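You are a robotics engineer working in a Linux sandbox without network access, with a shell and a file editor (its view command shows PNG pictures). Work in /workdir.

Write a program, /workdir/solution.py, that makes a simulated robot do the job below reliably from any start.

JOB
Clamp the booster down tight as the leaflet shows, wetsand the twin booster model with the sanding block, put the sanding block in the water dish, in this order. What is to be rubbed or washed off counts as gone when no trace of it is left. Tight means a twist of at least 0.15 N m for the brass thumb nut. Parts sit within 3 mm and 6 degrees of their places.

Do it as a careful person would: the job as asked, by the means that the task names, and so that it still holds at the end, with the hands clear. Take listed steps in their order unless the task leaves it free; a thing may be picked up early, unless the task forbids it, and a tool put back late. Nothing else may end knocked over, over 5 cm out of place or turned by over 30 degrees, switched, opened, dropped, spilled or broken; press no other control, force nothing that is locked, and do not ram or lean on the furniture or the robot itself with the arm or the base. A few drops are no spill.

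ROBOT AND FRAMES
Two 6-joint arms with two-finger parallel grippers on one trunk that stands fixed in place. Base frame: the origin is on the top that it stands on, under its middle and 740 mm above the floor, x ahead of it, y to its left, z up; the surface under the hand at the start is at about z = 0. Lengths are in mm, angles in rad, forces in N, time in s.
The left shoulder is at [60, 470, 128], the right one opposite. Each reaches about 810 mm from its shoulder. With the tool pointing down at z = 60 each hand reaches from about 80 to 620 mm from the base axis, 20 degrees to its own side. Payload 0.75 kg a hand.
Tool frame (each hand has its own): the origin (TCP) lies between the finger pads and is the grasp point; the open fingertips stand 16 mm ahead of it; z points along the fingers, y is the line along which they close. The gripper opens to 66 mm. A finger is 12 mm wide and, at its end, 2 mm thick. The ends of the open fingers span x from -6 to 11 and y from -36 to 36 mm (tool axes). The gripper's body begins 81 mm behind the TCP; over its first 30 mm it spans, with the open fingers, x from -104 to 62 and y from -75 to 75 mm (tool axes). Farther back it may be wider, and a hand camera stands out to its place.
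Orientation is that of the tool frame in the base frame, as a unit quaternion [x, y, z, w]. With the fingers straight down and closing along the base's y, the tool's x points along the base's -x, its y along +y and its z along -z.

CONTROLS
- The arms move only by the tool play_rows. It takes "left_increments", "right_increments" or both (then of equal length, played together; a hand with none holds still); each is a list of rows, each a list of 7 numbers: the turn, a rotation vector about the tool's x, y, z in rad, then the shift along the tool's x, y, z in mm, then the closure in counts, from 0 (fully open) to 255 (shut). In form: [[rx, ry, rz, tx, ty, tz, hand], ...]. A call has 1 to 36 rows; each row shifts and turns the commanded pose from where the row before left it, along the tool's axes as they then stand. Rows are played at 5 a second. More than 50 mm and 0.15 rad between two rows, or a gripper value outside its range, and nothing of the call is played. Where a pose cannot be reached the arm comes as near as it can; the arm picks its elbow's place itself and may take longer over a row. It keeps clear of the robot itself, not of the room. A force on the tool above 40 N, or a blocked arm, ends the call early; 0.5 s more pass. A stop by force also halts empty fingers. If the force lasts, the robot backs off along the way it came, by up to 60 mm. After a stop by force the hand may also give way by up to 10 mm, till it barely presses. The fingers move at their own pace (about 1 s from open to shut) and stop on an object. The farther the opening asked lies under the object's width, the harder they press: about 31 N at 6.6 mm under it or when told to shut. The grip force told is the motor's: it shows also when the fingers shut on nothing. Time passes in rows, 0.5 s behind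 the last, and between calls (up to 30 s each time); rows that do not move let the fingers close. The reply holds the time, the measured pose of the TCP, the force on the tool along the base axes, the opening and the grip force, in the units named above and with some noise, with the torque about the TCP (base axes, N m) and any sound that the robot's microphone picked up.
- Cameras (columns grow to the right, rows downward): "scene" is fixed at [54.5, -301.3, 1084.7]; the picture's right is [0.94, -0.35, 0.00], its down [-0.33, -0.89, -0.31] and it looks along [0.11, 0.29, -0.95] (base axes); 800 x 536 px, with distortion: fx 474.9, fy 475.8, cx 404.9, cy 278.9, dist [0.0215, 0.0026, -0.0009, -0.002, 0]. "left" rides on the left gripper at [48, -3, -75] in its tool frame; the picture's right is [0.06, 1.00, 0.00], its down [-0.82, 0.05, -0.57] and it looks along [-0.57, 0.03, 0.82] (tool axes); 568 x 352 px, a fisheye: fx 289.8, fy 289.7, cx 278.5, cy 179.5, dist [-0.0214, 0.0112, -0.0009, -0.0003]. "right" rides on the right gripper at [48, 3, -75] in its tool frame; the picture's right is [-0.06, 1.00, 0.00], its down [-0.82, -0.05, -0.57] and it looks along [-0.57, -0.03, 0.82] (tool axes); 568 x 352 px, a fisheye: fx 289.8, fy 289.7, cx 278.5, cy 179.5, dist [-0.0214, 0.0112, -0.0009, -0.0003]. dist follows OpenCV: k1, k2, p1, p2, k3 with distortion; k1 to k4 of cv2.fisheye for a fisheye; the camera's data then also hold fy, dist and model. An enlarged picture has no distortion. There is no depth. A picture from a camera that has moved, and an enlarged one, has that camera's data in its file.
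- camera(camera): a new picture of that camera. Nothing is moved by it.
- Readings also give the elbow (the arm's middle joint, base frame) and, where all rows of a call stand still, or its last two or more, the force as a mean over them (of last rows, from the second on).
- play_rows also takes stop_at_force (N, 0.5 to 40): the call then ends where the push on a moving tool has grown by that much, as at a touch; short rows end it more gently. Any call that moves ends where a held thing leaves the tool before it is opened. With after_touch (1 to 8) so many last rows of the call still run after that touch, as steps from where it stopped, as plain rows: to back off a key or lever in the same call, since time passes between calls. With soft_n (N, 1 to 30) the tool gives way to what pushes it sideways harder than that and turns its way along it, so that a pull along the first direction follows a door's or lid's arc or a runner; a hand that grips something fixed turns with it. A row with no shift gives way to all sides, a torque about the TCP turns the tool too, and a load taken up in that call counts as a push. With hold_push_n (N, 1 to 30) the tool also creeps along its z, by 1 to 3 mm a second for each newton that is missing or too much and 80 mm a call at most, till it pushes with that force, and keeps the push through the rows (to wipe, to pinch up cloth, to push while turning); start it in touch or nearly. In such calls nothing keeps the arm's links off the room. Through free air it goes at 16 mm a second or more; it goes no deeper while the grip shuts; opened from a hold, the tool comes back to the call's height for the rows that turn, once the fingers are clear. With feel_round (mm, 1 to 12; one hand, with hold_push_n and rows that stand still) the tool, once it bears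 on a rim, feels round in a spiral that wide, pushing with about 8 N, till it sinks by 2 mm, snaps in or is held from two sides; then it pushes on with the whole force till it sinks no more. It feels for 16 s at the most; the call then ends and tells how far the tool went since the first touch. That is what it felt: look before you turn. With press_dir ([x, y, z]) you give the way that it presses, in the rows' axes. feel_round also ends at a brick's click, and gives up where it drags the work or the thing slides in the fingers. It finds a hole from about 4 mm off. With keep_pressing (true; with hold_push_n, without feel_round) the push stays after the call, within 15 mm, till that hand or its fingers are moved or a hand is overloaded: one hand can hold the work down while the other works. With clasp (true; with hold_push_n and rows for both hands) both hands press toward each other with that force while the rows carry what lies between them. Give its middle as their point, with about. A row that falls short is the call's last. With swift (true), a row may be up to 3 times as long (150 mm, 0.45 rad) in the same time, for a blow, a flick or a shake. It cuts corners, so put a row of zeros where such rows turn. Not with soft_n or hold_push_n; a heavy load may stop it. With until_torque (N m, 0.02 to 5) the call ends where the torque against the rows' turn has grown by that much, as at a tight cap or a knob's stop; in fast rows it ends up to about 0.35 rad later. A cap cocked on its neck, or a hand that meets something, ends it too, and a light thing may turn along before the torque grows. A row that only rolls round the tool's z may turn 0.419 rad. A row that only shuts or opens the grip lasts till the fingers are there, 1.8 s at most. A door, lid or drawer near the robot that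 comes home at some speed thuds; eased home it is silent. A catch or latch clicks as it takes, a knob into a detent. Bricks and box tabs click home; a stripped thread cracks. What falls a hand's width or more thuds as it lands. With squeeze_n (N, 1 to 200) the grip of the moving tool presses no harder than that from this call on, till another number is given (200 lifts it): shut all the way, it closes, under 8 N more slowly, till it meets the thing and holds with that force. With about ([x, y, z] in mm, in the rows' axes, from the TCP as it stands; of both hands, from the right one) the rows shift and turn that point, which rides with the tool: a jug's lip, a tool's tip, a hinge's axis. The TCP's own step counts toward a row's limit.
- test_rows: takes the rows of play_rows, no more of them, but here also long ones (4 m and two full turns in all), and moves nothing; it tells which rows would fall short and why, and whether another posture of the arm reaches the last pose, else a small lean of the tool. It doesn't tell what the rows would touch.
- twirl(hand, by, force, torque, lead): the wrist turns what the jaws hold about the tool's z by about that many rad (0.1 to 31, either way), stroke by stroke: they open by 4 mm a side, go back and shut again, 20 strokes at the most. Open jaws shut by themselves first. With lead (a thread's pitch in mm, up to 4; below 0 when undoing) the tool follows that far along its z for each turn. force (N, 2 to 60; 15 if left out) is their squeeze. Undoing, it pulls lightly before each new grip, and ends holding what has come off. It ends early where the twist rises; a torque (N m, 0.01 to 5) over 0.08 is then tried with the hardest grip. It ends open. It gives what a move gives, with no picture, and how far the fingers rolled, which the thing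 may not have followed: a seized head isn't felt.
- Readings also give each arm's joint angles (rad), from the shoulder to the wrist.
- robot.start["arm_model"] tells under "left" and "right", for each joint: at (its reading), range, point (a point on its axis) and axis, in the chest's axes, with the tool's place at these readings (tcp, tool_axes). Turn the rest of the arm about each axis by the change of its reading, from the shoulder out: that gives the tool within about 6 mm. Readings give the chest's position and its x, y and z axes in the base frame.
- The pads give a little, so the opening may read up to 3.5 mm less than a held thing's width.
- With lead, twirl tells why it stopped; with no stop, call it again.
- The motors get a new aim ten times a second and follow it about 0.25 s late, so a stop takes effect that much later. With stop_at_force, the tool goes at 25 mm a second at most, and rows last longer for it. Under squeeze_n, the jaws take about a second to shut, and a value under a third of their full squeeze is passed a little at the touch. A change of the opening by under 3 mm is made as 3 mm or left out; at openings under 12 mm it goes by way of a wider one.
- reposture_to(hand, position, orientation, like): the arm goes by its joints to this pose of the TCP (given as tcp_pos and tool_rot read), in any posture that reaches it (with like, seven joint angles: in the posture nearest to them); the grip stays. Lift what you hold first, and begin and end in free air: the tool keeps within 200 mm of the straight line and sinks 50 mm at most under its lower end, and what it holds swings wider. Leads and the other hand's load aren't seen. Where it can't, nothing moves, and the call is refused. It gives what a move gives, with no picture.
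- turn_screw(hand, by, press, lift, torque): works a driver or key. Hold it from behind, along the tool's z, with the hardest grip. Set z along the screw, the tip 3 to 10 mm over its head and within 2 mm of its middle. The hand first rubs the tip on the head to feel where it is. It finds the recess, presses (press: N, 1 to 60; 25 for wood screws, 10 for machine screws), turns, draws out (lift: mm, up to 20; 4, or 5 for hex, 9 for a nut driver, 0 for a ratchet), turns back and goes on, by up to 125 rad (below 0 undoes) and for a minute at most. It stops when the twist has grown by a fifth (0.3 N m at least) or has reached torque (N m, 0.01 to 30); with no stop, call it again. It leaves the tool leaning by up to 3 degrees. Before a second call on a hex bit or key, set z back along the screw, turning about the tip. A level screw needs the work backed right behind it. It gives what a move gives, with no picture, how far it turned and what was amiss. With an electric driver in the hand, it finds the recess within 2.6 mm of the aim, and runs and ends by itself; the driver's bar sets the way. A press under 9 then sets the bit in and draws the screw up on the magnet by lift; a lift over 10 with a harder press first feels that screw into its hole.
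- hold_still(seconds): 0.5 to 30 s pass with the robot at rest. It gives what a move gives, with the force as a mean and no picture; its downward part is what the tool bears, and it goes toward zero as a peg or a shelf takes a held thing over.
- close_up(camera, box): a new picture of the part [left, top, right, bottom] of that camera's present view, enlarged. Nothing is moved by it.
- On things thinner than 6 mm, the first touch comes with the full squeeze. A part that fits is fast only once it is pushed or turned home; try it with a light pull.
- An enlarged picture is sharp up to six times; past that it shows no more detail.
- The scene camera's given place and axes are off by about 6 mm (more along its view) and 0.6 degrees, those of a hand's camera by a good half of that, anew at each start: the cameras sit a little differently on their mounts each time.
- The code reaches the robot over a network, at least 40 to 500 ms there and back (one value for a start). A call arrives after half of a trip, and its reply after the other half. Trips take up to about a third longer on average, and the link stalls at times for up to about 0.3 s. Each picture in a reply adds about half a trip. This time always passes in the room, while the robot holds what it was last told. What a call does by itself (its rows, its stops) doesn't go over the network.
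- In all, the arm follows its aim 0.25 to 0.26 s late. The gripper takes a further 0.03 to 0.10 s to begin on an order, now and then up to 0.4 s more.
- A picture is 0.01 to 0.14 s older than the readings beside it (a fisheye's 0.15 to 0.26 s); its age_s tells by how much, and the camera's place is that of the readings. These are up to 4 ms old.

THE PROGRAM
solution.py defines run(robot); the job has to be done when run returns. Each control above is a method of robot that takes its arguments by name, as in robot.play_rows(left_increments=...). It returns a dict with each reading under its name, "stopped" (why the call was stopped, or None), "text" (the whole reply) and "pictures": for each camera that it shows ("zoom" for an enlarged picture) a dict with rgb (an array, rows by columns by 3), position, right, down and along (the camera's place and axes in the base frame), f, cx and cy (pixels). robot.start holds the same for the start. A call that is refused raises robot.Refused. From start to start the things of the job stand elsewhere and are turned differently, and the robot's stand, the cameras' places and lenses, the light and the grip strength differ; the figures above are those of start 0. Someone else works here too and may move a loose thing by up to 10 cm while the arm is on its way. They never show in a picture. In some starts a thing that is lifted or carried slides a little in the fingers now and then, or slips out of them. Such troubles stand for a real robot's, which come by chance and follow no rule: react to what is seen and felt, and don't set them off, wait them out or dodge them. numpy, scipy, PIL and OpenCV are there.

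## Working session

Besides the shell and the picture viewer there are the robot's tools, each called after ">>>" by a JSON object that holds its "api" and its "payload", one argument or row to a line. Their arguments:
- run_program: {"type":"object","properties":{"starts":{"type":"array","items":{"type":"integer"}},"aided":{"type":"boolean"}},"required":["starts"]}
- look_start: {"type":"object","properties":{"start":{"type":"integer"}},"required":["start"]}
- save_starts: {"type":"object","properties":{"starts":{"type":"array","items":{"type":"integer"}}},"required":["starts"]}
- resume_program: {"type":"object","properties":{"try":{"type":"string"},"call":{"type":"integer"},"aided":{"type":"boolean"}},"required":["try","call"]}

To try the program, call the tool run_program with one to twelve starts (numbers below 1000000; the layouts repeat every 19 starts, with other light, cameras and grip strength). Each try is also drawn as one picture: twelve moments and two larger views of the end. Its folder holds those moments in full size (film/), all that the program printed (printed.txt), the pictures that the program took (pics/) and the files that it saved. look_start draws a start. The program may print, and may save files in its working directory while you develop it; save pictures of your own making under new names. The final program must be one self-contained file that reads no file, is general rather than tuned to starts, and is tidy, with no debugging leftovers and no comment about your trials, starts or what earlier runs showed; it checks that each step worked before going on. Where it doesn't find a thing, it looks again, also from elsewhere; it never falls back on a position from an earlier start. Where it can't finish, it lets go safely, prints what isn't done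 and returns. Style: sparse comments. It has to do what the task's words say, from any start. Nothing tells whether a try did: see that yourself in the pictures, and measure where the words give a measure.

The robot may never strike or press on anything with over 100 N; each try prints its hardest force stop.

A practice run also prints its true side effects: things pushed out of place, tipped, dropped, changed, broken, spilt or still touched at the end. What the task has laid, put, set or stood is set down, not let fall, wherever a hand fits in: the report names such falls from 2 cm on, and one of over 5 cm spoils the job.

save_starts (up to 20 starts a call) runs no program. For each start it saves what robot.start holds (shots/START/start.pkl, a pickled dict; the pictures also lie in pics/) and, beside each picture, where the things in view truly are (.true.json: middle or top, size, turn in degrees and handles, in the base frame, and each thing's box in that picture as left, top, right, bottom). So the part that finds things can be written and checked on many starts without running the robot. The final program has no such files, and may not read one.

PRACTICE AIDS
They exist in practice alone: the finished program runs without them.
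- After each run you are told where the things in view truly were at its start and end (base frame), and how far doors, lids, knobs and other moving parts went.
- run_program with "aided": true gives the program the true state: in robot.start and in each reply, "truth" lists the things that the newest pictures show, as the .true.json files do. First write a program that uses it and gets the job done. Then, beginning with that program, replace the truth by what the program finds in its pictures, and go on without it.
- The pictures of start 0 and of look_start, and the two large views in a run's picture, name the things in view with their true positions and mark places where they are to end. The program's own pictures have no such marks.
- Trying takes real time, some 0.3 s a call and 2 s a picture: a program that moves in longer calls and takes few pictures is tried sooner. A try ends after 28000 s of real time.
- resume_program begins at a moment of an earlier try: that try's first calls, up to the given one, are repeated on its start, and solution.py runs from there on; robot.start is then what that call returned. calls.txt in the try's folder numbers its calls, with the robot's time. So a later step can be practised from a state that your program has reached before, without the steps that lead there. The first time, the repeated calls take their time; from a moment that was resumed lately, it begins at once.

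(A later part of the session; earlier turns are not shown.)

```bash
cd /workdir && cat src/b_shapes.py src/g_world.py
```

```text
# ---------------------------------------------------------------- the things (origin: middle of the underside)

BOARD_TOP = 8.0
PLATE_TOP = 14.0
DISH_FLOOR = 5.0
STUD_X = 95.0
STUD_TIP = 86.0
PIN_TIP = 34.0
TUBE_Y, TUBE_R = 22.5, 15.0
SEAMS = np.array([-86.8, -46.0, -11.0, 50.0, 96.3])
SADDLE_SEAT, BOOSTER_SEAT, BAR_SEAT, NUT_SEAT = PLATE_TOP, 26.9, 48.5, 70.4
GREY = (1.0, 0.5, 0.5)


def plate_shape():
    s, top = Shape().box(-130, 130, -54.9, 54.9, 0, PLATE_TOP), PLATE_TOP
    signs = list(itertools.product((-1, 1), repeat=2))
    for x in (-STUD_X, 0, STUD_X):
        tip = STUD_TIP if x else PIN_TIP
        s.lathe([(2.95, top, 1), (2.95, tip - 1, 0), (2.2, tip, 0)], shift(x), 16)
        for a, b in signs:
            s.lathe([(2.9, top, 1), (2.9, top + 4.6, 0), (1.5, top + 6, 0)], shift(x + a * 10.6, b * 33.8), 16)
    for a, b in signs:
        s.lathe([(3.9, top, 1), (3.9, top + 32.5, 0), (2, top + 34.4, 0)], shift(a * 118, b * 22.45), 16)
    return s.done(GREY)


def saddle_shape():
    half = [(42, 0), (42, 20.9), (37, 20.9), (27.8, 11.9), (17.1, 11.9), (7.9, 20.9)]
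    outline = half + [(-y, z) for y, z in half[::-1]]
    horn = [(42, 11.9), (42, 20.9), (37, 20.9), (27.8, 11.9)]
    pieces = [[(-42, 0), (42, 0), (42, 11.9), (-42, 11.9)], horn, [(-y, z) for y, z in horn], outline[4:8]]
    return Shape().prism(outline, -7, 7, pieces).rim(3.5, 20.9, 1).rim(3.5, 0, -1).done()


def bar_shape():
    half = [(37.1, 12), (37.1, 0), (42, 0), (42, 22)]
    foot = [(37.1, 0), (42, 0), (42, 12), (37.1, 12)]
    pieces = [[(-42, 12), (42, 12), (42, 22), (-42, 22)], foot, [(-y, z) for y, z in foot]]
    s = Shape().prism(half + [(-y, z) for y, z in half[::-1]], -7, 7, pieces)
    s.box(-6.3, 6.3, 13.5, 31.5, 8.4, 12, 0).box(-6.3, 6.3, -31.5, -13.5, 8.4, 12, 0)
    return s.rim(3.85, 22, 1).rim(3.85, 12, -1).done((1.0, 1.7, 1.4))


def nut_shape():
    s = Shape().lathe([(6.5, 0, 1), (6.5, 6, 0)]).lathe([(12.9, 6, 0), (13.25, 6.3, 0), (13.25, 15.2, 0), (12.9, 16, 1)])
    return s.rim(3.8, 16, 1).rim(3.3, 0, -1, 1).done()


def booster_shape():
    s = Shape()
    for y in (-TUBE_Y, TUBE_Y):
        s.lathe([(13, -111, 1), (15.1, -107.5, 0), (15.1, 97, 0), (13.2, 111.4, 1)],
                shift(0, y, TUBE_R) @ turn(EY, np.pi / 2))
    for x in (-66, 82):
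        for dx in (-6.2, 6.2):
            s.edge((x + dx, -8, 20), (x + dx, 8, 20), EZ, np.sign(dx) * EX, 2)
        s.solid(list(itertools.product((x - 6, x + 6), (-8, 8), (10, 20))))
        s.solid(list(itertools.product((x - 6, x + 6), (-2, 2), (20, 33))))
    return s.done(GREY)


def block_shape():
    half, ways = np.array([22, 13.6]), [(1, 0), (0.707, 0.707), (0, 1)]
    s = Shape().rounded([(*((half - 1.5 + np.multiply(way, radius)) * signs), z) for way in ways
                         for signs in itertools.product((-1, 1), repeat=2) for radius, z in ((1.5, 0), (1.5, 22.5), (0.6, 23.9))])
    ring = np.c_[half * [(1, 1), (-1, 1), (-1, -1), (1, -1)], [4.3] * 4]
    for a, b in zip(ring, np.roll(ring, -1, 0)):
        s.edge(a + 1.5 * unit(b - a), b - 1.5 * unit(b - a), np.cross(b - a, EZ), np.cross(b - a, EZ))
    return s.done()


def dish_shape():
    s = Shape().lathe([(49, 0, 1), (53.5, 32, 1)], sides=48, solid=False).rim(50.3, 32, 1, 1)
    ring = [rot(EZ * a * DEG) @ EX for a in range(0, 361, 30)]
    for pair in zip(ring, ring[1:]):
        s.solid([way * radius + z * EZ for way in pair for radius, z in ((46, 0), (49, 0), (50.3, 32), (53.5, 32))])
    return s.solid([way * 49 + z * EZ for way in ring[1:] for z in (0, DISH_FLOOR)]).done((1, 1, 1))


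@functools.lru_cache
def finger_shape(gap, length=97.0):
    s = Shape()
    for k in (-1, 1):
        tip = np.array([[5, 0, 16], [-5, 0, 16], [-5, 1.7, 16], [5, 1.7, 16]])
        back = tip + np.array([[6.3, 0, -30], [-9.8, 2.7, -30], [-9.8, 13.1, -30], [6.3, 13.1, -30]]) * length / 30
        tip, back = (tip + gap / 2 * EY) * [1, k, 1], (back + gap / 2 * EY) * [1, k, 1]
        normals = [np.cross(tip[(i + 1) % 4] - tip[i], back[i] - tip[i]) for i in range(4)]
        normals = [n * np.sign(n @ (tip[i] - np.vstack([tip, back]).mean(0))) for i, n in enumerate(normals)]
        for i in range(4):
            s.edge(tip[i], tip[(i + 1) % 4], normals[i], EZ, 0)
            s.edge(tip[i], back[i], normals[i - 1], normals[i], 0)
        s.solid(np.vstack([tip, back]))
    return s.done(GREY)


SHAPES = {
    "plate": plate_shape(),
    "saddle": saddle_shape(),
    "bar": bar_shape(),
    "nut": nut_shape(),
    "booster": booster_shape(),
    "block": block_shape(),
    "dish": dish_shape(),
    "board": Shape().box(-400, 400, -160, 160, 0, BOARD_TOP).done(),
}


# ---------------------------------------------------------------- what stands where

COUNTS = {"plate": 1, "booster": 1, "dish": 1, "saddle": 3, "block": 1, "nut": 2, "bar": 2}
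LOST = 110.0


class Thing:
    """doubt: how far off its place may be, in mm. seat: its pose on the plate. rest: a measured pose."""

    def __init__(self, kind, T, doubt=12.0):
        self.kind, self.shape, self.T, self.doubt = kind, SHAPES[kind], T, doubt
        self.seat, self.rest = None, None
        self.turned, self.twists, self.tight = 0.0, [], False

    @property
    def centre(self):
        return apply(self.T, self.shape.centre)

    @property
    def across(self):
        """Which of its axes lie about level."""
        return np.arange(3) != np.abs(self.T[2, :3]).argmax()

    def outline(self, grow=0.0):
        low, high = self.shape.lo - grow * self.across, self.shape.hi + grow * self.across
        return apply(self.T, list(itertools.product(*zip(low, high))))

    def beside(self, P):
        """How far the points lie outside its footprint, negative inside."""
        out = (np.abs(apply(inv(self.T), P) - self.shape.centre) - self.shape.hi + self.shape.centre)[..., self.across]
        return norm(np.maximum(out, 0)) + np.minimum(out.max(-1), 0)


ROBOT = Shape().lathe([(55, 0, 0), (55, 30, 0)]).lathe([(28, 0, 0), (28, 900, 0)])
for side in (-1, 1):
    ROBOT.lathe([(105, 0, 0), (105, 14, 0)], shift(60, side * 470))
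    ROBOT.lathe([(65, 0, 0), (65, 150, 0)], shift(60, side * 470))
ROBOT.done()


class World:
    def __init__(self):
        self.things, self.board, self.vacated = [], None, []

    def all(self, kind):
        return [thing for thing in self.things if thing.kind == kind]

    @property
    def plate(self):
        return self.all("plate")[0]

    def missing(self, *kinds):
        return sum(COUNTS[kind] - len(self.all(kind)) for kind in kinds or COUNTS)

    def put(self, thing, T, doubt):
        thing.T, thing.doubt = T, doubt
        for other in self.things:
            if thing.kind == "plate" and other.seat is not None:
                other.T, other.doubt = T @ other.seat, doubt

    def lose(self, thing):
        """The thing has been moved, or something else was taken for it."""
        thing.doubt = LOST
        self.vacated.append((thing.kind, thing.centre))

    def ground(self, P):
        height = np.where(self.board.beside(P) < 0, BOARD_TOP, 0.0)
        for plate in self.all("plate"):
            height = np.where(plate.beside(P) < 0, BOARD_TOP + PLATE_TOP, height)
        for dish in self.all("dish"):
            height = np.where(norm((P - dish.centre)[..., :2]) < 45, dish.T[2, 3] + DISH_FLOOR, height)
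        return height

    def before_leaflet(self, P):
        """Distance from the leaflet, which leans away behind the board."""
        return (self.board.outline()[:, 0].max() + 8 + 0.7 * P[:, 2] - P[:, 0]) * 0.82

    def clearance(self, T, gap, skip=()):
        """The least distance between a hand at T and everything else, up to 20 mm."""
        points, fingers = apply(T, hand_points(round(gap))), finger_shape(round(gap))
        least = min(20.0, ROBOT.distance(points).min(), self.before_leaflet(points).min(), 630 - np.abs(points[:, 1]).max())
        for thing in self.things:
            near = points[thing.beside(points) < 20]
            if len(near) and thing not in skip:
                corners = apply(inv(T) @ thing.T, thing.shape.points)
                least = min(least, thing.shape.distance(apply(inv(thing.T), near)).min(), BODY.distance(corners).min(),
                            fingers.distance(apply(inv(FINGERS), corners)).min())
        return least

    def ceiling(self, P):
        """The height from which points may travel freely."""
        if self.missing():
            return np.full(len(P), 125.0)
        over_plate = np.clip(150 - 0.7 * self.plate.beside(P), 68, 120)
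        return np.maximum(over_plate, P[:, 2] + (15 - self.before_leaflet(P)) / 0.57)

    def room_for(self, thing, T):
        """Whether the thing would stand level and free at T."""
        sides = (np.linspace(a, b, int((b - a) / 14) + 2) for a, b in zip(thing.shape.lo, thing.shape.hi))
        P = apply(T, np.stack(np.meshgrid(*sides), -1).reshape(-1, 3))
        edge = self.board.beside(P)
        if edge.max() > -8 and edge.min() < 12 or min(ROBOT.distance(P).min(), self.before_leaflet(P).min()) < 15:
            return False
        return all(other.beside(P).min() > 12 + min(other.doubt, 15) for other in self.things if other is not thing)


# ---------------------------------------------------------------- grasps

class Grasp:
    """A tool pose in a thing's frame, with the fingertips at `tips`, leaning by pitch between the pads."""

    def __init__(self, tips, across, width, pitch=0.0, cost=0.0, down=-EZ, play=8.0):
        self.width, self.opening, self.pitch = width, width + 2 * play, pitch
        self.cost, self.upright = cost + abs(pitch) / 12, down[2] < 0
        level = pose(tips, np.column_stack([np.cross(across, down), across, down]))
        self.T = level @ shift(z=-5) @ turn(EY, pitch * DEG) @ shift(z=-11) @ inv(FINGERS)


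def grasps_for(kind):
    """Grasps from above for each way in which the thing can lie."""
    signs, holds = (1, -1), []

    def add(tips, across, width, **options):
        for s, pitch in itertools.product(signs, (0, 10, -10, 20, -20, 32, -32)):
            holds.append(Grasp(tips, s * across, width, pitch, **options))

    if kind in ("saddle", "bar"):
        tips, middle, height = (5.0, 10.5, 21) if kind == "saddle" else (14.5, 17, 10)
        for y, z, cost in [(0, tips, 0), (14, min(tips, 9), 3), (-14, min(tips, 9), 3), (28, 5, 5), (-28, 5, 5)]:
            add((0, y, z), EX, 14, cost=cost)
        add((0, 0, 17), EX, 14, down=EZ)
        for s in signs:
            add((3 * s, 0, middle), EZ, height, down=s * EX)
    elif kind == "nut":
        for way in (rot(EZ * a * DEG) @ EY for a in range(0, 180, 30)):
            add((0, 0, 5), way, 26)
            add((0, 0, 13), way, 26, down=EZ)
        for s in signs:
            add((7 * s, 0, 8), EZ, 16, down=s * EX)
    elif kind == "booster":
        for x, y in itertools.product((-19, 19, -35, 35), (-TUBE_Y, TUBE_Y)):
            add((x, y, 6), EY, 30, cost=abs(x) / 15, play=4.5)
    else:
        add((0, 0, 9), EY, 28)
        add((0, 0, 17), EX, 44, down=EZ)
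        for s in signs:
            add((0, 6 * s, 12), EX, 44, down=s * EY)
            add((-8 * s, 0, 12), EZ, 24, down=s * EX)
    return holds


GRASPS = {kind: grasps_for(kind) for kind in ("saddle", "bar", "nut", "booster", "block")}


# ---------------------------------------------------------------- finding things

TINTS = {"saddle": ((-0.5, -0.5), 0.3), "bar": ((0.35, 0.33), 0.33),
         "nut": ((0.37, 0.82), 0.25), "block": ((0.28, 0.7), 0.25)}


def rests_of(kind):
    """The ways in which a thing can lie, upright first, with its middle above the origin."""
    shape = SHAPES[kind]
    rolls = [(EY, roll) for roll in ((0, 90, -90, 180) if kind in TINTS else (0,))]
    rolls += {"block": [(EX, 90), (EX, -90)], "nut": [(EY, 37), (EY, -37)]}.get(kind, [])
    poses = [turn(axis, roll * DEG) @ pose(-shape.centre) for axis, roll in rolls]
    return [moved(T, -apply(T, shape.points)[:, 2].min() * EZ) for T in poses]


RESTS = {kind: rests_of(kind) for kind in SHAPES}
BLOCK_GRID = (-22, -18, -9, 0, 9, 18, 22), (-13.6, -10, -3, 3, 10, 13.6), (0, 2, 9, 15, 21, 23.9)
BLOCK_SKIN = np.array([(x, y, z) for x, y, z in itertools.product(*BLOCK_GRID)
                       if (abs(x) > 20) + (abs(y) > 12) + (abs(z - 12) > 11) == 1])


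def level(thing):
    """The level frame under a thing, from which RESTS give its poses."""
    axis = thing.T[:3, 1] if abs(thing.T[2, 1]) < 0.7 else np.cross(EZ, thing.T[:3, 0])
    lowest = apply(thing.T, thing.shape.points)[:, 2].min()
    return pose((*thing.centre[:2], lowest), rot(EZ * np.arctan2(-axis[0], axis[1])))


def lying(thing):
    """The level pose that is most like the thing's own."""
    return min((level(thing) @ rest for rest in RESTS[thing.kind]), key=lambda T: norm(T[2, :3] - thing.T[2, :3]))


def leanings(thing, board):
    """Poses of a thing that lies across the board's edge."""
    edge = board.beside(thing.outline())
    if edge.min() > 8 or edge.max() < -8 or thing.kind == "plate":
        return []
    out = unit(np.array([board.beside(thing.centre + e) - board.beside(thing.centre - e) for e in np.eye(3)]))
    most = min(np.arctan(2 * BOARD_TOP / np.ptp(thing.outline() @ out)), 22 * DEG)
    tilts = [rot(np.cross(EZ, out) * most * share) for share in (0.55, 1)]
    return [pose(thing.centre, tilt @ lying(thing)[:3, :3]) @ pose(-thing.shape.centre) for tilt in tilts]


def paper_miss(view, T):
    """How badly the block's yellow body and black paper match the picture at T."""
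    P = BLOCK_SKIN[~SHAPES["block"].hides(BLOCK_SKIN, apply(inv(T), view.T[:3, 3]))]
    yellow, paper = tones(sample(view.smooth, view.pixels(apply(T, P))[None]))[0, :, 2] > 0.42, P[:, 2] < 4
    return (~yellow & ~paper).sum() / ((~paper).sum() + 30) + (yellow & paper).sum() / (paper.sum() + 6)


def tube_tops(booster, xs, angles):
    """Points on top of the two tubes, by tube, angle and x."""
    x, angle = np.meshgrid(xs, angles)
    aside, z = TUBE_R * np.sin(angle), TUBE_R * (1 + np.cos(angle))
    return apply(booster, [np.stack([x, y + aside, z], -1) for y in (TUBE_Y, -TUBE_Y)])


def unrolled(view, tops):
    """The log brightness at such points, and which of them are in sight."""
    uv, grey = view.pixels(tops), view.rgb.mean(2).astype(np.float32)
    seen = view.inside(uv) & ~view.hidden(tops.reshape(-1, 3)).reshape(tops.shape[:-1])
    return np.log([sample(grey, strip) + 10 for strip in uv]), seen


def by_seams(view, booster, ways=(1, -1)):
    """The booster's pose slid along its axis, and turned end for end if need be, till its seams match the picture."""
    xs, slides = np.arange(-104, 104, 0.2), np.arange(-18, 18, 0.2)
    tops = tube_tops(booster, xs, np.linspace(-0.6, 0.6, 15))
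    strips, seen = unrolled(view, tops)
    lines = np.median(ndimage.gaussian_filter1d(strips, 2, order=2) * seen, axis=1)
    power = ndimage.gaussian_filter1d(lines ** 2, 5) + 3e-8
    clarity = np.log(power / ndimage.median_filter(power, (1, 120))).clip(0, 4) - 1
    clarity = (clarity * seen.mean(1) * (unit(view.T[:3, 3] - tops[:, 7]) @ booster[:3, 2]).clip(0)).sum(0)
    clarity = ndimage.gaussian_filter1d(clarity, 4)
    scores = np.array([np.interp(slides[:, None] + way * SEAMS, xs, clarity).sum(1) + way / 2 for way in ways])
    scores -= (slides / 14) ** 2
    i, k = np.unravel_index(scores.argmax(), scores.shape)
    dbg('seams', ways[i], slides[k].round(1), scores.max().round(1), 'next', np.where((np.abs(slides - slides[k]) < 4) & (np.arange(len(ways)) == i)[:, None], -9, scores).max().round(1))  #dbg
    return booster @ shift(slides[k]) @ turn(EZ, np.arccos(ways[i])) if scores.max() > 2 else booster


def locate(view, thing, board=None):
    """The best fit of the thing near where it is thought to be. Given the board, also in other ways of lying."""
    doubt = thing.doubt + 2
    prior = belief((10, 10, min(doubt, 6)), (5, 5, 6)) if thing.rest is None else belief((10, 10, 1.5), (0.25, 0.25, 6))

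    def match(T):
        round_about = thing.kind in ("nut", "dish") and abs(T[2, 2]) > 0.9
        degrees = 0 if round_about else 90 if thing.kind in ("nut", "block") and T is not thing.T else min(doubt / 2, 9)
        starts = sweep(view, thing.shape, turned(T, degrees, 4 if thing.kind in TINTS else 2), doubt)
        return best_fit(view, thing.shape, starts, prior, thing.rest) if starts else Fit(T)

    def merit(fit):
        return fit.score - (0.6 * paper_miss(view, fit.T) if thing.kind == "block" else 0)

    best = match(thing.T)
    if board and merit(best) < 0.78:
        others = [level(thing) @ rest for rest in RESTS[thing.kind]]
        others = [T for T in others if T[2, :3] @ thing.T[2, :3] < 0.9]
        fits = [match(T) for T in others + leanings(thing, board)]
        best = max([best] + fits, key=lambda fit: merit(fit) + 0.08 * (fit.T[2, 2] > 0.9) + 0.04 * (fit is best))
    return best


def locate_loaded(view, plate, parts):
    """The saddles and bars on the plate tell its place along its length, its own edges tell the rest."""
    def with_edges_of(kinds):
        shape = Shape().add(plate.shape, np.eye(4))
        for part in parts:
            shape.add(part.shape, part.seat, part.kind in kinds)
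        return shape.done(GREY)

    whole = copy.copy(plate)
    whole.shape = with_edges_of(["saddle", "bar"])
    rough = locate(view, whole)
    fine = best_fit(view, with_edges_of([]), [rough.T], belief((2, 2, 1.5), (0.25, 0.25, 2)))
    return max(rough, fine, key=lambda fit: fit.score)


def grounded(view, thing, T, height):
    """T slid along the line of sight till the thing's lowest point is at that height."""
    ray = T[:3, 3] - view.T[:3, 3]
    return moved(T, ray * (height - apply(T, thing.shape.points)[:, 2].min()) / ray[2])


def laid_flat(view, thing, height):
    return grounded(view, thing, pose(thing.centre, lying(thing)[:3, :3]) @ pose(-thing.shape.centre), height)


def tint_map(view, kind, grey):
    if kind not in TINTS:
        return np.zeros(view.rgb.shape[:2], np.float32)
    tint, spread = TINTS[kind]
    like = np.exp(-0.5 * (norm(tones(view.smooth)[..., 1:] - grey - tint) / spread) ** 2)
    return cv2.GaussianBlur(like.astype(np.float32), (0, 0), 6 * view.f[0] / view.T[2, 3])


def find_board(view):
    starts = [T for z in (0, -12, 12) for T in turned(shift(z=z) @ turn(EZ, np.pi / 2), 10, 1)]
    board = Thing("board", scan(view, SHAPES["board"], starts, 6.0, tint_map(view, "board", 0), 1)[0], 8.0)
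    fit = best_fit(view, board.shape, [board.T], belief(10, (1, 1, 3)))
    dbg('board', fmt(fit.T), round(fit.score, 2))  #dbg
    board.T = pose(grounded(view, board, pose(fit.T[:3, 3]), 0)[:3, 3], rot(EZ * heading(fit.T)))
    return board if fit.score > 0.28 else None


def find_all(view, world, kind, count):
    """Up to so many things of the kind that the world does not hold yet, each with the score of its fit."""
    grid = np.stack(np.meshgrid(np.linspace(-380, 380, 40), np.linspace(-140, 140, 15), BOARD_TOP), -1).reshape(1, -1, 3)
    uv = view.pixels(apply(world.board.T, grid))
    grey = np.median(np.vstack([tones(sample(view.smooth, uv))[view.inside(uv)], np.zeros(3)]), axis=0)[1:]
    tint = tint_map(view, kind, grey)
    degrees, step = {"plate": (2, 4.0), "booster": (2.5, 4.0), "nut": (360, 2.0), "dish": (360, 3.0)}.get(kind, (4, 1.7))
    starts = [shift(z=6) @ turn(EZ, a * DEG) for a in np.arange(0, 360 if kind == "booster" else 180, degrees)]
    others = [other for other in world.things if not (other.kind in ("plate", "dish") and kind in TINTS)]

    def free(P):
        return np.min([world.before_leaflet(P), ROBOT.distance(P)] + [other.beside(P) - 3 for other in others], axis=0) > 2

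    pixels = np.stack(np.mgrid[:tint.shape[0]:6, :tint.shape[1]:6][::-1], -1)
    vacant = free(view.under(pixels.reshape(-1, 2), 15.0)).reshape(pixels.shape[:2])
    bonus = (0.1 if kind == "bar" else 0.4) * tint[::6, ::6] + vacant
    found = []
    for T in scan(view, SHAPES[kind], starts, step, bonus, count + (4 if kind in TINTS else 2)):
        thing = Thing(kind, T, 6.0)
        thing.T[2, 3] = world.ground(thing.outline()).mean()
        fit = locate(view, thing, world.board)
        thing.T = grounded(view, thing, fit.T, max(world.ground(thing.outline(-3)).mean() - 1, 0))
        thing.doubt = 11 / unit(view.T[:3, 3] - thing.centre)[2]
        spots = view.pixels(np.vstack([thing.centre, thing.outline(-4)]))
        colour = sample(tint, spots[None]).mean() if kind in TINTS else 0.5
        dbg('  candidate', kind, fmt(fit.T), round(fit.score, 2), round(fit.worst, 2), round(fit.sight, 2), round(float(colour), 2))  #dbg
        ray = unit(thing.centre - view.T[:3, 3])
        known = any(norm(np.cross(other.centre - thing.centre, ray)) < 15 for other in world.all(kind))
        clear = fit.score > 0.5 and fit.worst > 0.3 and fit.sight > 0.3 and colour > 0.15
        if clear and free(thing.centre[None]) and not known:
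            suspect = 0.2 * any(name == kind and norm((spot - thing.centre)[:2]) < 20 for name, spot in world.vacated)
            score = min(fit.score, fit.worst + 0.15) if kind in TINTS else fit.score
            found.append((fit.score + fit.worst + 0.3 * colour - suspect, score - suspect, thing))
    things = []
    for _, score, thing in sorted(found, key=lambda item: -item[0]):
        if all(other.beside(thing.centre) > 3 for other, _ in things):
            things.append((thing, score))
    return things[:count]
```

```bash
cd /workdir && cat src/h_cell.py; cat build.py src/y_dbg.py
```

```text
# ---------------------------------------------------------------- moving about and looking

class Cell:
    """Both hands in the world that they know."""

    def __init__(self, robot):
        self.robot, self.world = robot, World()
        self.hands = [Hand(robot, "left"), Hand(robot, "right")]
        self.scene_lens, self.scene_shift = View(robot.start["pictures"]["scene"]), np.zeros(3)
        self.side_view = self.scene_lens.T[2, 2] > -0.82
        self.calibrated = False

    def raised(self, hand, q):
        """The joint readings next to q that keep the hand and its load over all things and off the camera pole."""
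        T = hand.chain.forward(q + hand.error)
        points = hand_points(round(hand.gap))
        if hand.load:
            points = np.vstack([points, apply(hand.hold, hand.load.shape.points)])
        points = apply(T, points)
        lift = max((self.world.ceiling(points) - points[:, 2]).max(), 0)
        pushes = np.arange(0, 150, 5)[:, None] * unit(T[:3, 3] * [1, 1, 0])
        push = next((push for push in pushes if norm((points + push)[:, :2]).min() > 45), pushes[-1])
        if not lift and not push.any():
            return q
        higher = hand.joints(hand.lifted(moved(T, push), lift), 1, 0)
        if higher is None or np.abs(higher - q).max() > 1.0:
            return q + np.array([0, -1, 0, 0, 0, 0]) * lift / norm(T[:2, 3] - hand.chain.shoulder[:2])
        return higher

    def travel(self, hand, goal):
        """Up, across and down to the goal."""
        end = hand.joints(goal)
        if end is None:
            raise Mishap(f"the {hand.side} arm does not reach there")
        way = offset(goal, hand.T)
        if norm(way[:3]) < 30 and np.abs(end - hand.q).max() < 0.4:
            return hand.move(goal)
        hand.move(hand.chain.forward(self.raised(hand, hand.q) + hand.error), 25)
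        hand.resync()
        if max(abs(hand.q[0]), abs(end[0])) > 110 * DEG:
            self.swing(hand, hand.joints(self.folded(hand, 65)))
        self.swing(hand, self.raised(hand, end))
        hand.move(goal, 20)

    def swing(self, hand, top):
        for count in range(1, 120):
            ends = [hand.chain.forward(q) for q in np.linspace(hand.q, top, count + 1)[[0, 1, -2, -1]]]
            steps = np.array([offset(*ends[:2]), offset(*ends[2:])])
            if norm(steps[:, :3]).max() < 28 and norm(steps[:, 3:]).max() < 0.12:
                break
        if not hand.follow([self.raised(hand, q) for q in np.linspace(hand.q, top, count + 1)[1:]]):
            raise hand.halt()

    def folded(self, hand, degrees, reach=220, height=198):
        """The arm folded in, and swung inward by so many degrees."""
        R = rot(-hand.sign * degrees * DEG * EZ)
        return pose(hand.chain.shoulder * [1, 1, 0] + R @ (reach, 0, height), R @ DOWN)

    def park(self, hand, *where):
        if norm(offset(self.folded(hand, *where), hand.T)[:3]) > 30:
            self.travel(hand, self.folded(hand, *where))

    def other(self, hand):
        return self.hands[hand is self.hands[0]]

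    def use(self, hand):
        """Gets the other hand out of this one's way."""
        if self.other(hand).T[0, 3] > -50:
            self.park(self.other(hand), 0)
        return hand

    def scene_close_up(self, low, high):
        view = enlarged(self.robot, "scene", low, high)
        view.T = moved(view.T, self.scene_shift)
        return view

    def scene_views(self):
        """For a camera at the side, the elbows are least in the way with the arms stretched ahead."""
        for where in [(0, 450)] if self.side_view else [(135,), (0,)]:
            for hand in self.hands:
                self.park(hand, *where)
            yield mosaic(self.scene_lens, self.scene_close_up)

    def hand_views(self):
        """Each hand looks out over the top from several sides, and once back toward its shoulder."""
        for where, spin in (((50, 130, 300), 0), ((45, 460, 260), 160), ((10, 130, 300), 0), ((85, 130, 300), 0)):
            for hand in self.hands:
                self.use(hand).open(FULL_OPENING)
                self.travel(hand, self.folded(hand, *where) @ turn(EZ, hand.sign * spin * DEG))
                yield mosaic(hand.lens_at(hand.T), hand.close_up)

    def near_views(self):
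        """A hand looks round the places where the missing things were last seen."""
        for kind, point in self.world.vacated[:-4:-1]:
            hand = self.hands[int(point[1] < 0)]
            with contextlib.suppress(Mishap):
                for goal in self.viewpoints(hand, point, 2) if self.world.missing(kind) else []:
                    self.travel(self.use(hand), goal)
                    yield mosaic(hand.lens_at(hand.T), hand.close_up)

    def search(self, kinds, views):
        """Goes through the views till all things of these kinds are found. Faint or far ones count only at the end."""
        world, unsure = self.world, []
        for view in views:
            world.board = world.board or find_board(view)
            for kind in filter(world.missing, kinds if world.board else []):
                for thing, score in find_all(view, world, kind, world.missing(kind)):
                    if score > 0.6 and thing.doubt < 20:
                        world.things.append(thing)
                    else:
                        unsure.append((score, thing))
            dbg('survey', len(unsure), [(t.kind, t.centre.round().tolist(), round(float(t.T[2, 2]), 2)) for t in world.things])  #dbg
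            if not world.missing(*kinds):
                return True
        for _, thing in sorted(unsure, key=lambda item: -item[0]):
            apart = all(other.beside(thing.centre) > thing.doubt / 2 for other in world.all(thing.kind))
            if apart and world.missing(thing.kind):
                world.things.append(thing)
        return not world.missing(*kinds)

    def find_plate(self):
        """Looks at the plate till a view confirms its place."""
        plate = self.world.plate
        hand = self.use(self.hands[int(plate.centre[1] < 0)])
        hand.open(FULL_OPENING)
        for goal in self.viewpoints(hand, plate.centre, 3):
            self.travel(hand, goal)
            with contextlib.suppress(Mishap):
                if norm(self.observe(hand, plate)[:2]) < 4:
                    return

    def survey(self, afresh, close):
        """Finds what is lost or, afresh, all loose things; if close, then first with the hands' cameras."""
        plate = self.world.plate
        if plate.doubt > 20 or afresh:
            self.find_plate()
        self.world.things = [thing for thing in self.world.things
                             if thing is plate or thing.seat is not None or not (afresh or thing.doubt == LOST)]
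        views = [self.scene_views(), self.hand_views()][::-1 if close or self.side_view else 1]
        if self.world.missing() and not self.search(COUNTS, itertools.chain(*views, self.near_views())):
            raise Mishap("not all things are found")

    def held(self, thing):
        return any(hand.load is thing for hand in self.hands)

    def blockers(self, view, thing, skip=()):
        near = [other for other in self.world.things if other not in (thing, *skip) and other.kind != "plate"
                and other.doubt < 6 and norm(other.centre - thing.centre) < 200]
        fingers = [(finger_shape(round(hand.gap)), thing.T @ inv(hand.hold) @ FINGERS, 1.5)
                   for hand in self.hands if hand.load is thing]
        return view.blockers[:1] + fingers + [(other.shape, other.T, 1.0) for other in near]

    def find(self, view, thing):
        parts = [part for part in self.world.things
                 if thing.kind == "plate" and part.seat is not None and not self.held(part)]
        view.blockers = self.blockers(view, thing, parts)
        loose = thing.seat is None and thing.kind != "plate" and not self.held(thing)
        fit = locate_loaded(view, thing, parts) if parts else locate(view, thing, self.world.board if loose else None)
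        if thing.kind == "booster":
            fit.T = by_seams(view, fit.T)
        dbg_fit(view, thing, fit)  #dbg
        return fit

    def observe(self, hand, thing, view=None):
        """Finds the thing with the hand's camera, and tells how far it is from where it was thought to be."""
        view = view or hand.look(thing.outline(thing.doubt))
        fit, before = self.find(view, thing), thing.T
        unmoved = thing.kind == "plate" and norm(offset(fit.T, before)[:2]) < 3
        if fit.score < (0.33 if unmoved else 0.42) or fit.sight < 0.04:
            self.world.lose(thing)
            raise Mishap(f"the {thing.kind} is not where it was seen")
        self.world.put(thing, fit.T, 3.0)
        ground = self.world.ground(thing.outline(3))
        if thing.kind in GRASPS and np.ptp(ground) == 0 and level(thing)[2, 3] < ground[0] + 8:
            if slope(lying(thing)[:3, :3] @ thing.T[2, :3]) > 5 * DEG:
                flat = laid_flat(view, thing, ground[0])
                again = best_fit(view, thing.shape, [flat], belief((10, 10, 1.5), (0.5, 0.5, 6)), flat)
                thing.T = again.T if again.score > fit.score - 0.15 else fit.T
            if slope(lying(thing)[:3, :3] @ thing.T[2, :3]) < 5 * DEG:
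                thing.T = laid_flat(view, thing, np.clip(level(thing)[2, 3], ground[0], ground[0] + 1.5))
        return offset(thing.T, before)

    def check_hold(self, hand, view=None):
        """Finds how the load sits between the fingers."""
        thing = hand.load
        thing.T = hand.T @ hand.hold
        if abs(hand.gap - hand.grasp.width) > 4.5:
            raise Mishap(f"the {thing.kind} is not in the fingers")
        view = view or hand.look(thing.outline(4))
        view.blockers = view.blockers[:1]
        axes, guess = view.tool[:3, :3], view.tool @ hand.hold
        prior = belief((4, 0.6, 4), (4 if thing.kind == "booster" else 0.7, 6, 0.7), axes)
        starts = [nudged(guess, np.r_[axes @ (x, 0, z), 0, 0, 0]) for x, z in ((0, 0), (3, 0), (-3, 0), (0, 3), (0, -3))]
        fit = best_fit(view, thing.shape, starts, prior, view.tool @ inv(hand.grasp.T))
        if thing.kind == "booster":
            fit.T = by_seams(view, fit.T, ways=[1])
        dbg_fit(view, thing, fit, 'hold', offset(inv(view.tool) @ fit.T, inv(hand.grasp.T)) * [1, 1, 1, 57, 57, 57])  #dbg
        if fit.score < 0.4:
            raise Mishap(f"the {thing.kind} sits askew in the fingers")
        hand.hold, thing.T = inv(view.tool) @ fit.T, fit.T

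    def viewpoints(self, hand, point, count):
        """Poses from which the hand's camera sees the point, as unlike each other as can be."""
        found = []
        for bearing, back, height, aside in itertools.product(range(0, 360, 30), range(30, 400, 70), (145, 210), (-20, 20)):
            R = rot(EZ * bearing * DEG)
            T = pose(point * [1, 1, 0] + R @ (-back, 0, height), R @ rot(EZ * aside * DEG) @ DOWN)
            q = hand.joints(T, 20, 0.2)
            if q is not None and self.world.clearance(T, FULL_OPENING) >= 20:
                found.append((back + height, np.r_[T[:3, 3], 70 * q[5]], T))
        if not found:
            raise Mishap(f"the {hand.side} camera cannot be brought there")
        nearest = min(item[0] for item in found)
        found = sorted((item for item in found if item[0] <= nearest + 150), key=lambda item: item[0])
        chosen = found[:1]
        while len(chosen) < count:
            chosen.append(max(found, key=lambda item: min(norm(item[1] - other[1]) for other in chosen)))
        return [item[2] for item in chosen[:1] + sorted(chosen[1:], key=lambda item: item[1][3])]

    def calibrate(self, hand, sightings):
        """Looks at the plate and the fingertips from several sides, and finds the arm's and the camera's errors."""
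        plate, tips = self.world.plate, []
        for goal in self.viewpoints(hand, plate.centre, 5):
            self.travel(hand, goal)
            plate.doubt = 14.0 if tips else LOST if self.side_view and not sightings else 34.0
            ends = apply(hand.T @ FINGERS, [(-8, -42, 20), (12, 42, -5)])
            view = hand.look(np.vstack([plate.outline(plate.doubt / 2), ends]))
            fit = self.find(view, plate)
            if fit.score < 0.5 or fit.sight < 0.3:
                continue
            sightings.append((hand, view.q, inv(view.T) @ fit.T, fit.info))
            view.T, view.blockers = MOUNTS[hand.side], []
            starts = [shift(*spot) for spot in itertools.product((-3, 1, 5, 9), (-6, -3, 0, 3, 6), (-6, 0, 6))]
            tips.append(best_fit(view, finger_shape(round(hand.gap), 30), starts, belief(4, 0.05)).T[:3, 3])
            hand.tips = np.median(tips, axis=0)
            self.adjust(sightings)
        dbg('tips', np.array(tips).round(1).tolist())  #dbg
        if len(tips) < 3:
            raise Mishap(f"the {hand.side} camera does not find the plate")

    def get_bearings(self):
        """Finds the plate, calibrates both arms on it, and by that the scene camera."""
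        world, sightings = self.world, []
        world.things, world.board = [], None
        from_afar = self.search(["plate"], self.scene_views())
        if not from_afar and not self.search(["plate"], self.hand_views()):
            raise Mishap("the plate is not found")
        seen = world.plate.centre
        for hand in self.hands[::-1]:
            self.calibrate(self.use(hand), sightings)
        self.scene_shift = (world.plate.centre - seen) * [1, 1, 0] * from_afar
        world.plate.rest, world.board.T = world.plate.T, moved(world.board.T, self.scene_shift)
        self.calibrated = True

    def adjust(self, sightings):
        """The joint errors, camera turns and plate pose that agree best with all sightings."""
        hands = [hand for hand in self.hands if any(hand is item[0] for item in sightings)]
        plate = self.world.plate
        level = pose((*plate.T[:2, 3], BOARD_TOP), rot(EZ * heading(plate.T)))
        spread = np.r_[15, 15, 1, np.array([0.5, 0.5, 3] + [0.7, 0.5, 0.5, 2, 2, 4, 0.4, 0.4, 0.4] * len(hands)) * DEG]
        noise = np.linalg.inv(belief(0.5, 0.2))
        weights = [np.linalg.cholesky(np.linalg.inv(np.linalg.inv(item[3]) + noise)).T for item in sightings]

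        def misses(x):
            for hand, own in zip(hands, (x * spread)[6:].reshape(-1, 9)):
                hand.error = own[:6]
                hand.mount = FINGERS @ pose(R=rot(own[6:])) @ pose(-hand.tips) @ MOUNTS[hand.side]
            plate.T = nudged(level, (x * spread)[:6])
            return np.concatenate([x] + [W @ offset(hand.chain.forward(q + hand.error) @ hand.mount @ seen, plate.T)
                                         for (hand, q, seen, _), W in zip(sightings, weights)])

        best = least_squares(misses, np.zeros(len(spread)), loss="soft_l1", f_scale=2, max_nfev=15).x
        misses(best)
        plate.doubt = 3.0
        dbg('adjust', hands[-1].error / DEG, 'plate', fmt(plate.T), 'rms', misses(best)[len(spread):].std().round(2))  #dbg
import sys,glob,base64,re
args=sys.argv[1:]
final='final' in args
main=next((a for a in args if a.endswith('.py')),'src/z_main.py')
ck=next((a for a in args if a.endswith('.pkl')),None)
parts=[open(f).read() for f in sorted(glob.glob('src/[a-y]_*.py'))]+[open(main).read()]
if final:
    src=''.join(p for p in parts if not p.startswith('#dbgfile'))
    src=''.join(l.replace('#final ','') for l in src.splitlines(True) if '#dbg' not in l)
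else:
    src=''.join(parts)
    if ck: src=src.replace('RESUME = None','RESUME = %r'%base64.b64encode(open(ck,'rb').read()).decode())
compile(src,'solution.py','exec');open('solution.py','w').write(src);print(len(src.splitlines()),'lines')
#dbgfile
import pickle, time, base64
np.set_printoptions(precision=1, suppress=True, linewidth=220)
DBG = dict(calls=0, pics=0, fits=[], job=None, verbose=False, t=0)
def dbg(*a): print(f"[{DBG['calls']}]", *a, file=LOGFILE, flush=True)
LOGFILE = open('log.txt', 'w')
def fmt(T): return f"{T[:3,3]} ypr{Rotation.from_matrix(T[:3,:3]).as_euler('ZYX',degrees=True)}"
def dbg_call(hand, options):
    r = hand.reply
    if r['stopped'] or 'short' in r['text'] or DBG['verbose'] or set(options) - {'until_torque'}:
        extra = [l for l in r['text'].split('\n') if not l.startswith(('t:', 'left_', 'right_', 'chest', 'stops so')) and 'joints allow' not in l]
        if not getattr(hand, 'quiet', 0): dbg(hand.side[0], {k: v for k, v in options.items() if k != 'press_dir'}, 'at', hand.T[:3, 3], 'f', hand.force, 'gap', hand.gap, ' '.join(extra)[:330])
def dbg_view(view, gap=0): view.call = DBG['calls']; view.gap = round(gap)
def dbg_fit(view, thing, fit, *more):
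    DBG['fits'].append(dict(call=getattr(view, 'call', DBG['calls']), kind=thing.kind, cam=view.T.copy(), T=fit.T, guess=thing.T.copy(), score=fit.score, tool=getattr(view, 'tool', None), gap=getattr(view, 'gap', 14), blockers=[(next((k for k, s in SHAPES.items() if s is b[0]), None), b[1]) for b in view.blockers]))
    dbg('fit', thing.kind, f'{fit.score:.2f}/{fit.sight:.2f}', *(more or (fmt(fit.T), 'moved', offset(fit.T, thing.T)[:3])))
class Counted:
    def __init__(s, robot): s.r = robot; s.start = robot.start; s.Refused = robot.Refused
    def __getattr__(s, name):
        def call(**kw):
            DBG['calls'] += 1
            out = getattr(s.r, name)(**kw); DBG['t'] = out.get('t', DBG['t'])
            if 'truth' in out: DBG['truth'] = out['truth']
            return out
        return call
KINDS = {'cradle plate': 'plate', 'twin booster model': 'booster', 'blue saddle': 'saddle', 'orange clamp bar': 'bar', 'brass thumb nut': 'nut', 'sanding block': 'block', 'water dish': 'dish', 'sanding board': 'board'}
def truth_world(world, truth):
    world.things = []
    for t in truth:
        if t['name'] in KINDS:
            th = Thing(KINDS[t['name']], pose((*t['centre'][:2], t['centre'][2] - SHAPES[KINDS[t['name']]].centre[2]), rot(EZ * t['yaw'] * DEG)), 8.0)
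            if th.kind == 'board': world.board = th
            else: world.things.append(th)
def checkpoint(job, name):
    w = job.world
    keep = lambda o, skip: {k: v for k, v in vars(o).items() if k not in skip}
    state = dict(calls=DBG['calls'], name=name, board=w.board.T, things=[keep(t, ('shape',)) for t in w.things], job=keep(job, ('robot', 'world', 'hands', 'scene_lens', 'vantage')),
                 start={k: v for k, v in job.robot.start.items() if k in ('arm_model', 'chest position')}, lens={k: {**p, 'rgb': np.zeros((*p['rgb'].shape[:2], 0))} for k, p in job.robot.start['pictures'].items()},
                 hands=[dict(keep(h, ('robot', 'chain', 'lens', 'load', 'grasp', 'reply')), load=w.things.index(h.load) if h.load else None, grasp=vars(h.grasp) if h.load else None) for h in job.hands])
    pickle.dump(state, open(f"ck_{DBG['calls']}.pkl", 'wb')); dbg('CHECKPOINT', name, 't', DBG['t'], 'cpu', round(time.process_time()))
def restore(robot, make):
    state = pickle.loads(base64.b64decode(RESUME))
    robot.start = {**robot.start, **state['start'], 'pictures': state['lens']}
    job = make(robot); w = job.world; DBG['calls'] = state['calls']
    w.board = Thing('board', state['board'])
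    for d in state['things']:
        t = Thing(d['kind'], d['T']); vars(t).update(d); w.things.append(t)
    vars(job).update(state['job'])
    if 'zones' in state['job']: job.specks = None
    if 'calibrated' not in state['job']: job.calibrated = True; job.done -= 1
    for h, d in zip(job.hands, state['hands']):
        vars(h).update(d); h.load = w.things[d['load']] if d['load'] is not None else None
        if h.load: h.grasp = Grasp((0, 0, 0), EX, 0); vars(h.grasp).update(d['grasp'])
    return job
def dbg_snap(views, T, fitted): pickle.dump(([dict(rgb=v.rgb, T=v.T, f=v.f, c=v.c) for v in views], T, fitted), open(f"snap_{DBG['calls']}.pkl", 'wb'))
def dbg_trouble(name, trouble):
    import traceback
    dbg('MISHAP', name, repr(trouble), '' if isinstance(trouble, Mishap) else traceback.format_exc()[-600:])
    pickle.dump(DBG['fits'], open('fits.pkl', 'wb'))
def dbg_end(): pickle.dump(DBG['fits'], open('fits.pkl', 'wb')); dbg('END t', DBG['t'], 'cpu', round(time.process_time()))
RESUME = None
```

View /workdir/runs/055_start439/film.png

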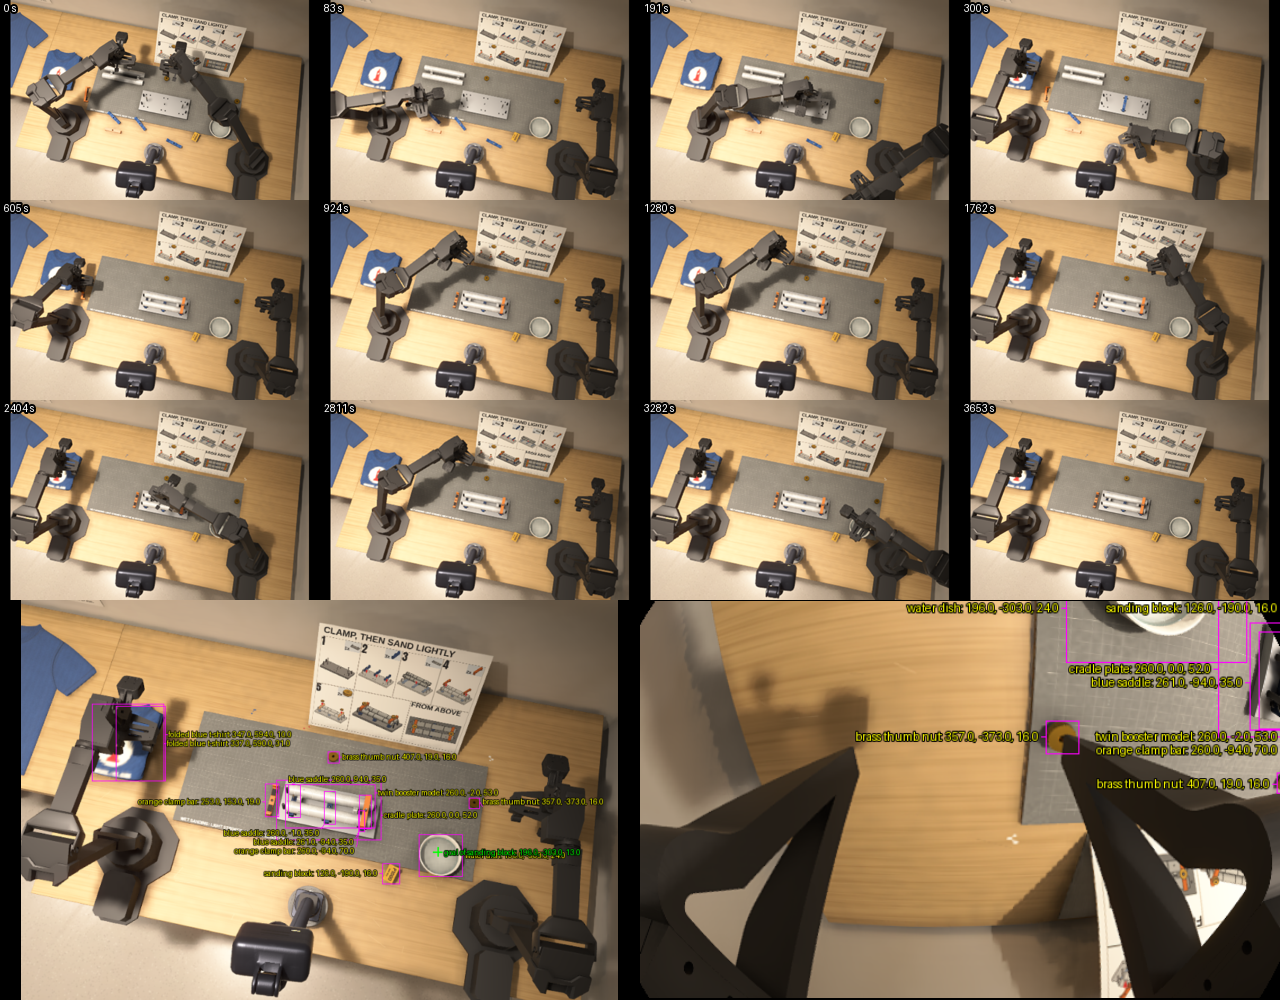

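```bash
cd /workdir && head -3 runs/055_start439/calls.txt; grep -n -i "stop\|left the" runs/055_start439/calls.txt | head -20; cat t65.py; ls runs/054_start421; head -50 runs/054_start421/solution.py | head -30
```

```text
1 1.1 s play_rows
2 2.1 s reposture_to
3 5.1 s play_rows
from dev import *
import sys,glob,re
ENDS={412:(310,0,90),413:(271,-63,30),414:(296,-71,90),415:(285,-70,167),416:(310,-50,90),417:(310,-49,-90),418:(323,-135,0),419:(273,-151,0),420:(260,0,90),421:(313,-119,-172),422:(251,-14,23),423:(293,-63,90)}
rows=[]
for s in map(int,sys.argv[2:]):
    d=f'runs/{sys.argv[1]}_start{s}'
    ns=sorted(int(os.path.basename(f).split('_')[0]) for f in glob.glob(d+'/pics/*_zoom.png'))
    tr=[n for n in ns if n+1 in ns and n+2 in ns and n-1 not in ns and n+3 not in ns and n>500]
    x,y,a=ENDS[s]
    out=[];info=[]
    for n in (tr[-2] if len(tr)>1 else tr[-1],tr[-1]):
        vs=[View(loadpic(f'{d}/pics/{n+k:03d}_zoom.png')) for k in range(3)]
        th=Thing('booster',pose((x,y,BOARD_TOP+BOOSTER_SEAT),rot(EZ*a*DEG)),30.0)
        fits=[]
        for dz in (0,-8,8):
            st=sweep(vs[0],th.shape,turned(moved(th.T,dz*EZ),8,2),30)
            fits.append(best_fit(vs[0],th.shape,st,belief((10,10,8),(5,5,6))))
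        fit=max(fits,key=lambda f:f.score)
        T=by_seams(vs[0],fit.T)
        strips=[]
        for V_ in vs[1:]:
            g,seen=unrolled(V_,tube_tops(T,np.arange(-75*3,80*3)/3,np.arange(-33,34)/3/TUBE_R))
            strips.append([cv2.GaussianBlur(q,(0,0),1.2)-cv2.blur(cv2.GaussianBlur(q,(0,0),1.2),(45,1)) for q in g])
        out.append(np.clip(128+np.vstack(list(np.mean(strips,0)))*1800,0,255).astype(np.uint8)); info.append((n,round(fit.score,2)))
    print(s,tr,info)
    im=cv2.resize(np.hstack(out),None,fx=1.5,fy=1.5); cv2.putText(im,str(s),(2,14),0,0.5,255,1)
    rows.append(np.pad(im,((0,5),(0,0))))
cv2.imwrite('v/m.png',np.vstack(rows))
calls.txt
film.png
printed.txt
solution.py
def run(robot):
    print({k: robot.start[k] for k in ("stopped", "right_finger_gap", "right_grip_force", "right_tcp_pos")})
```

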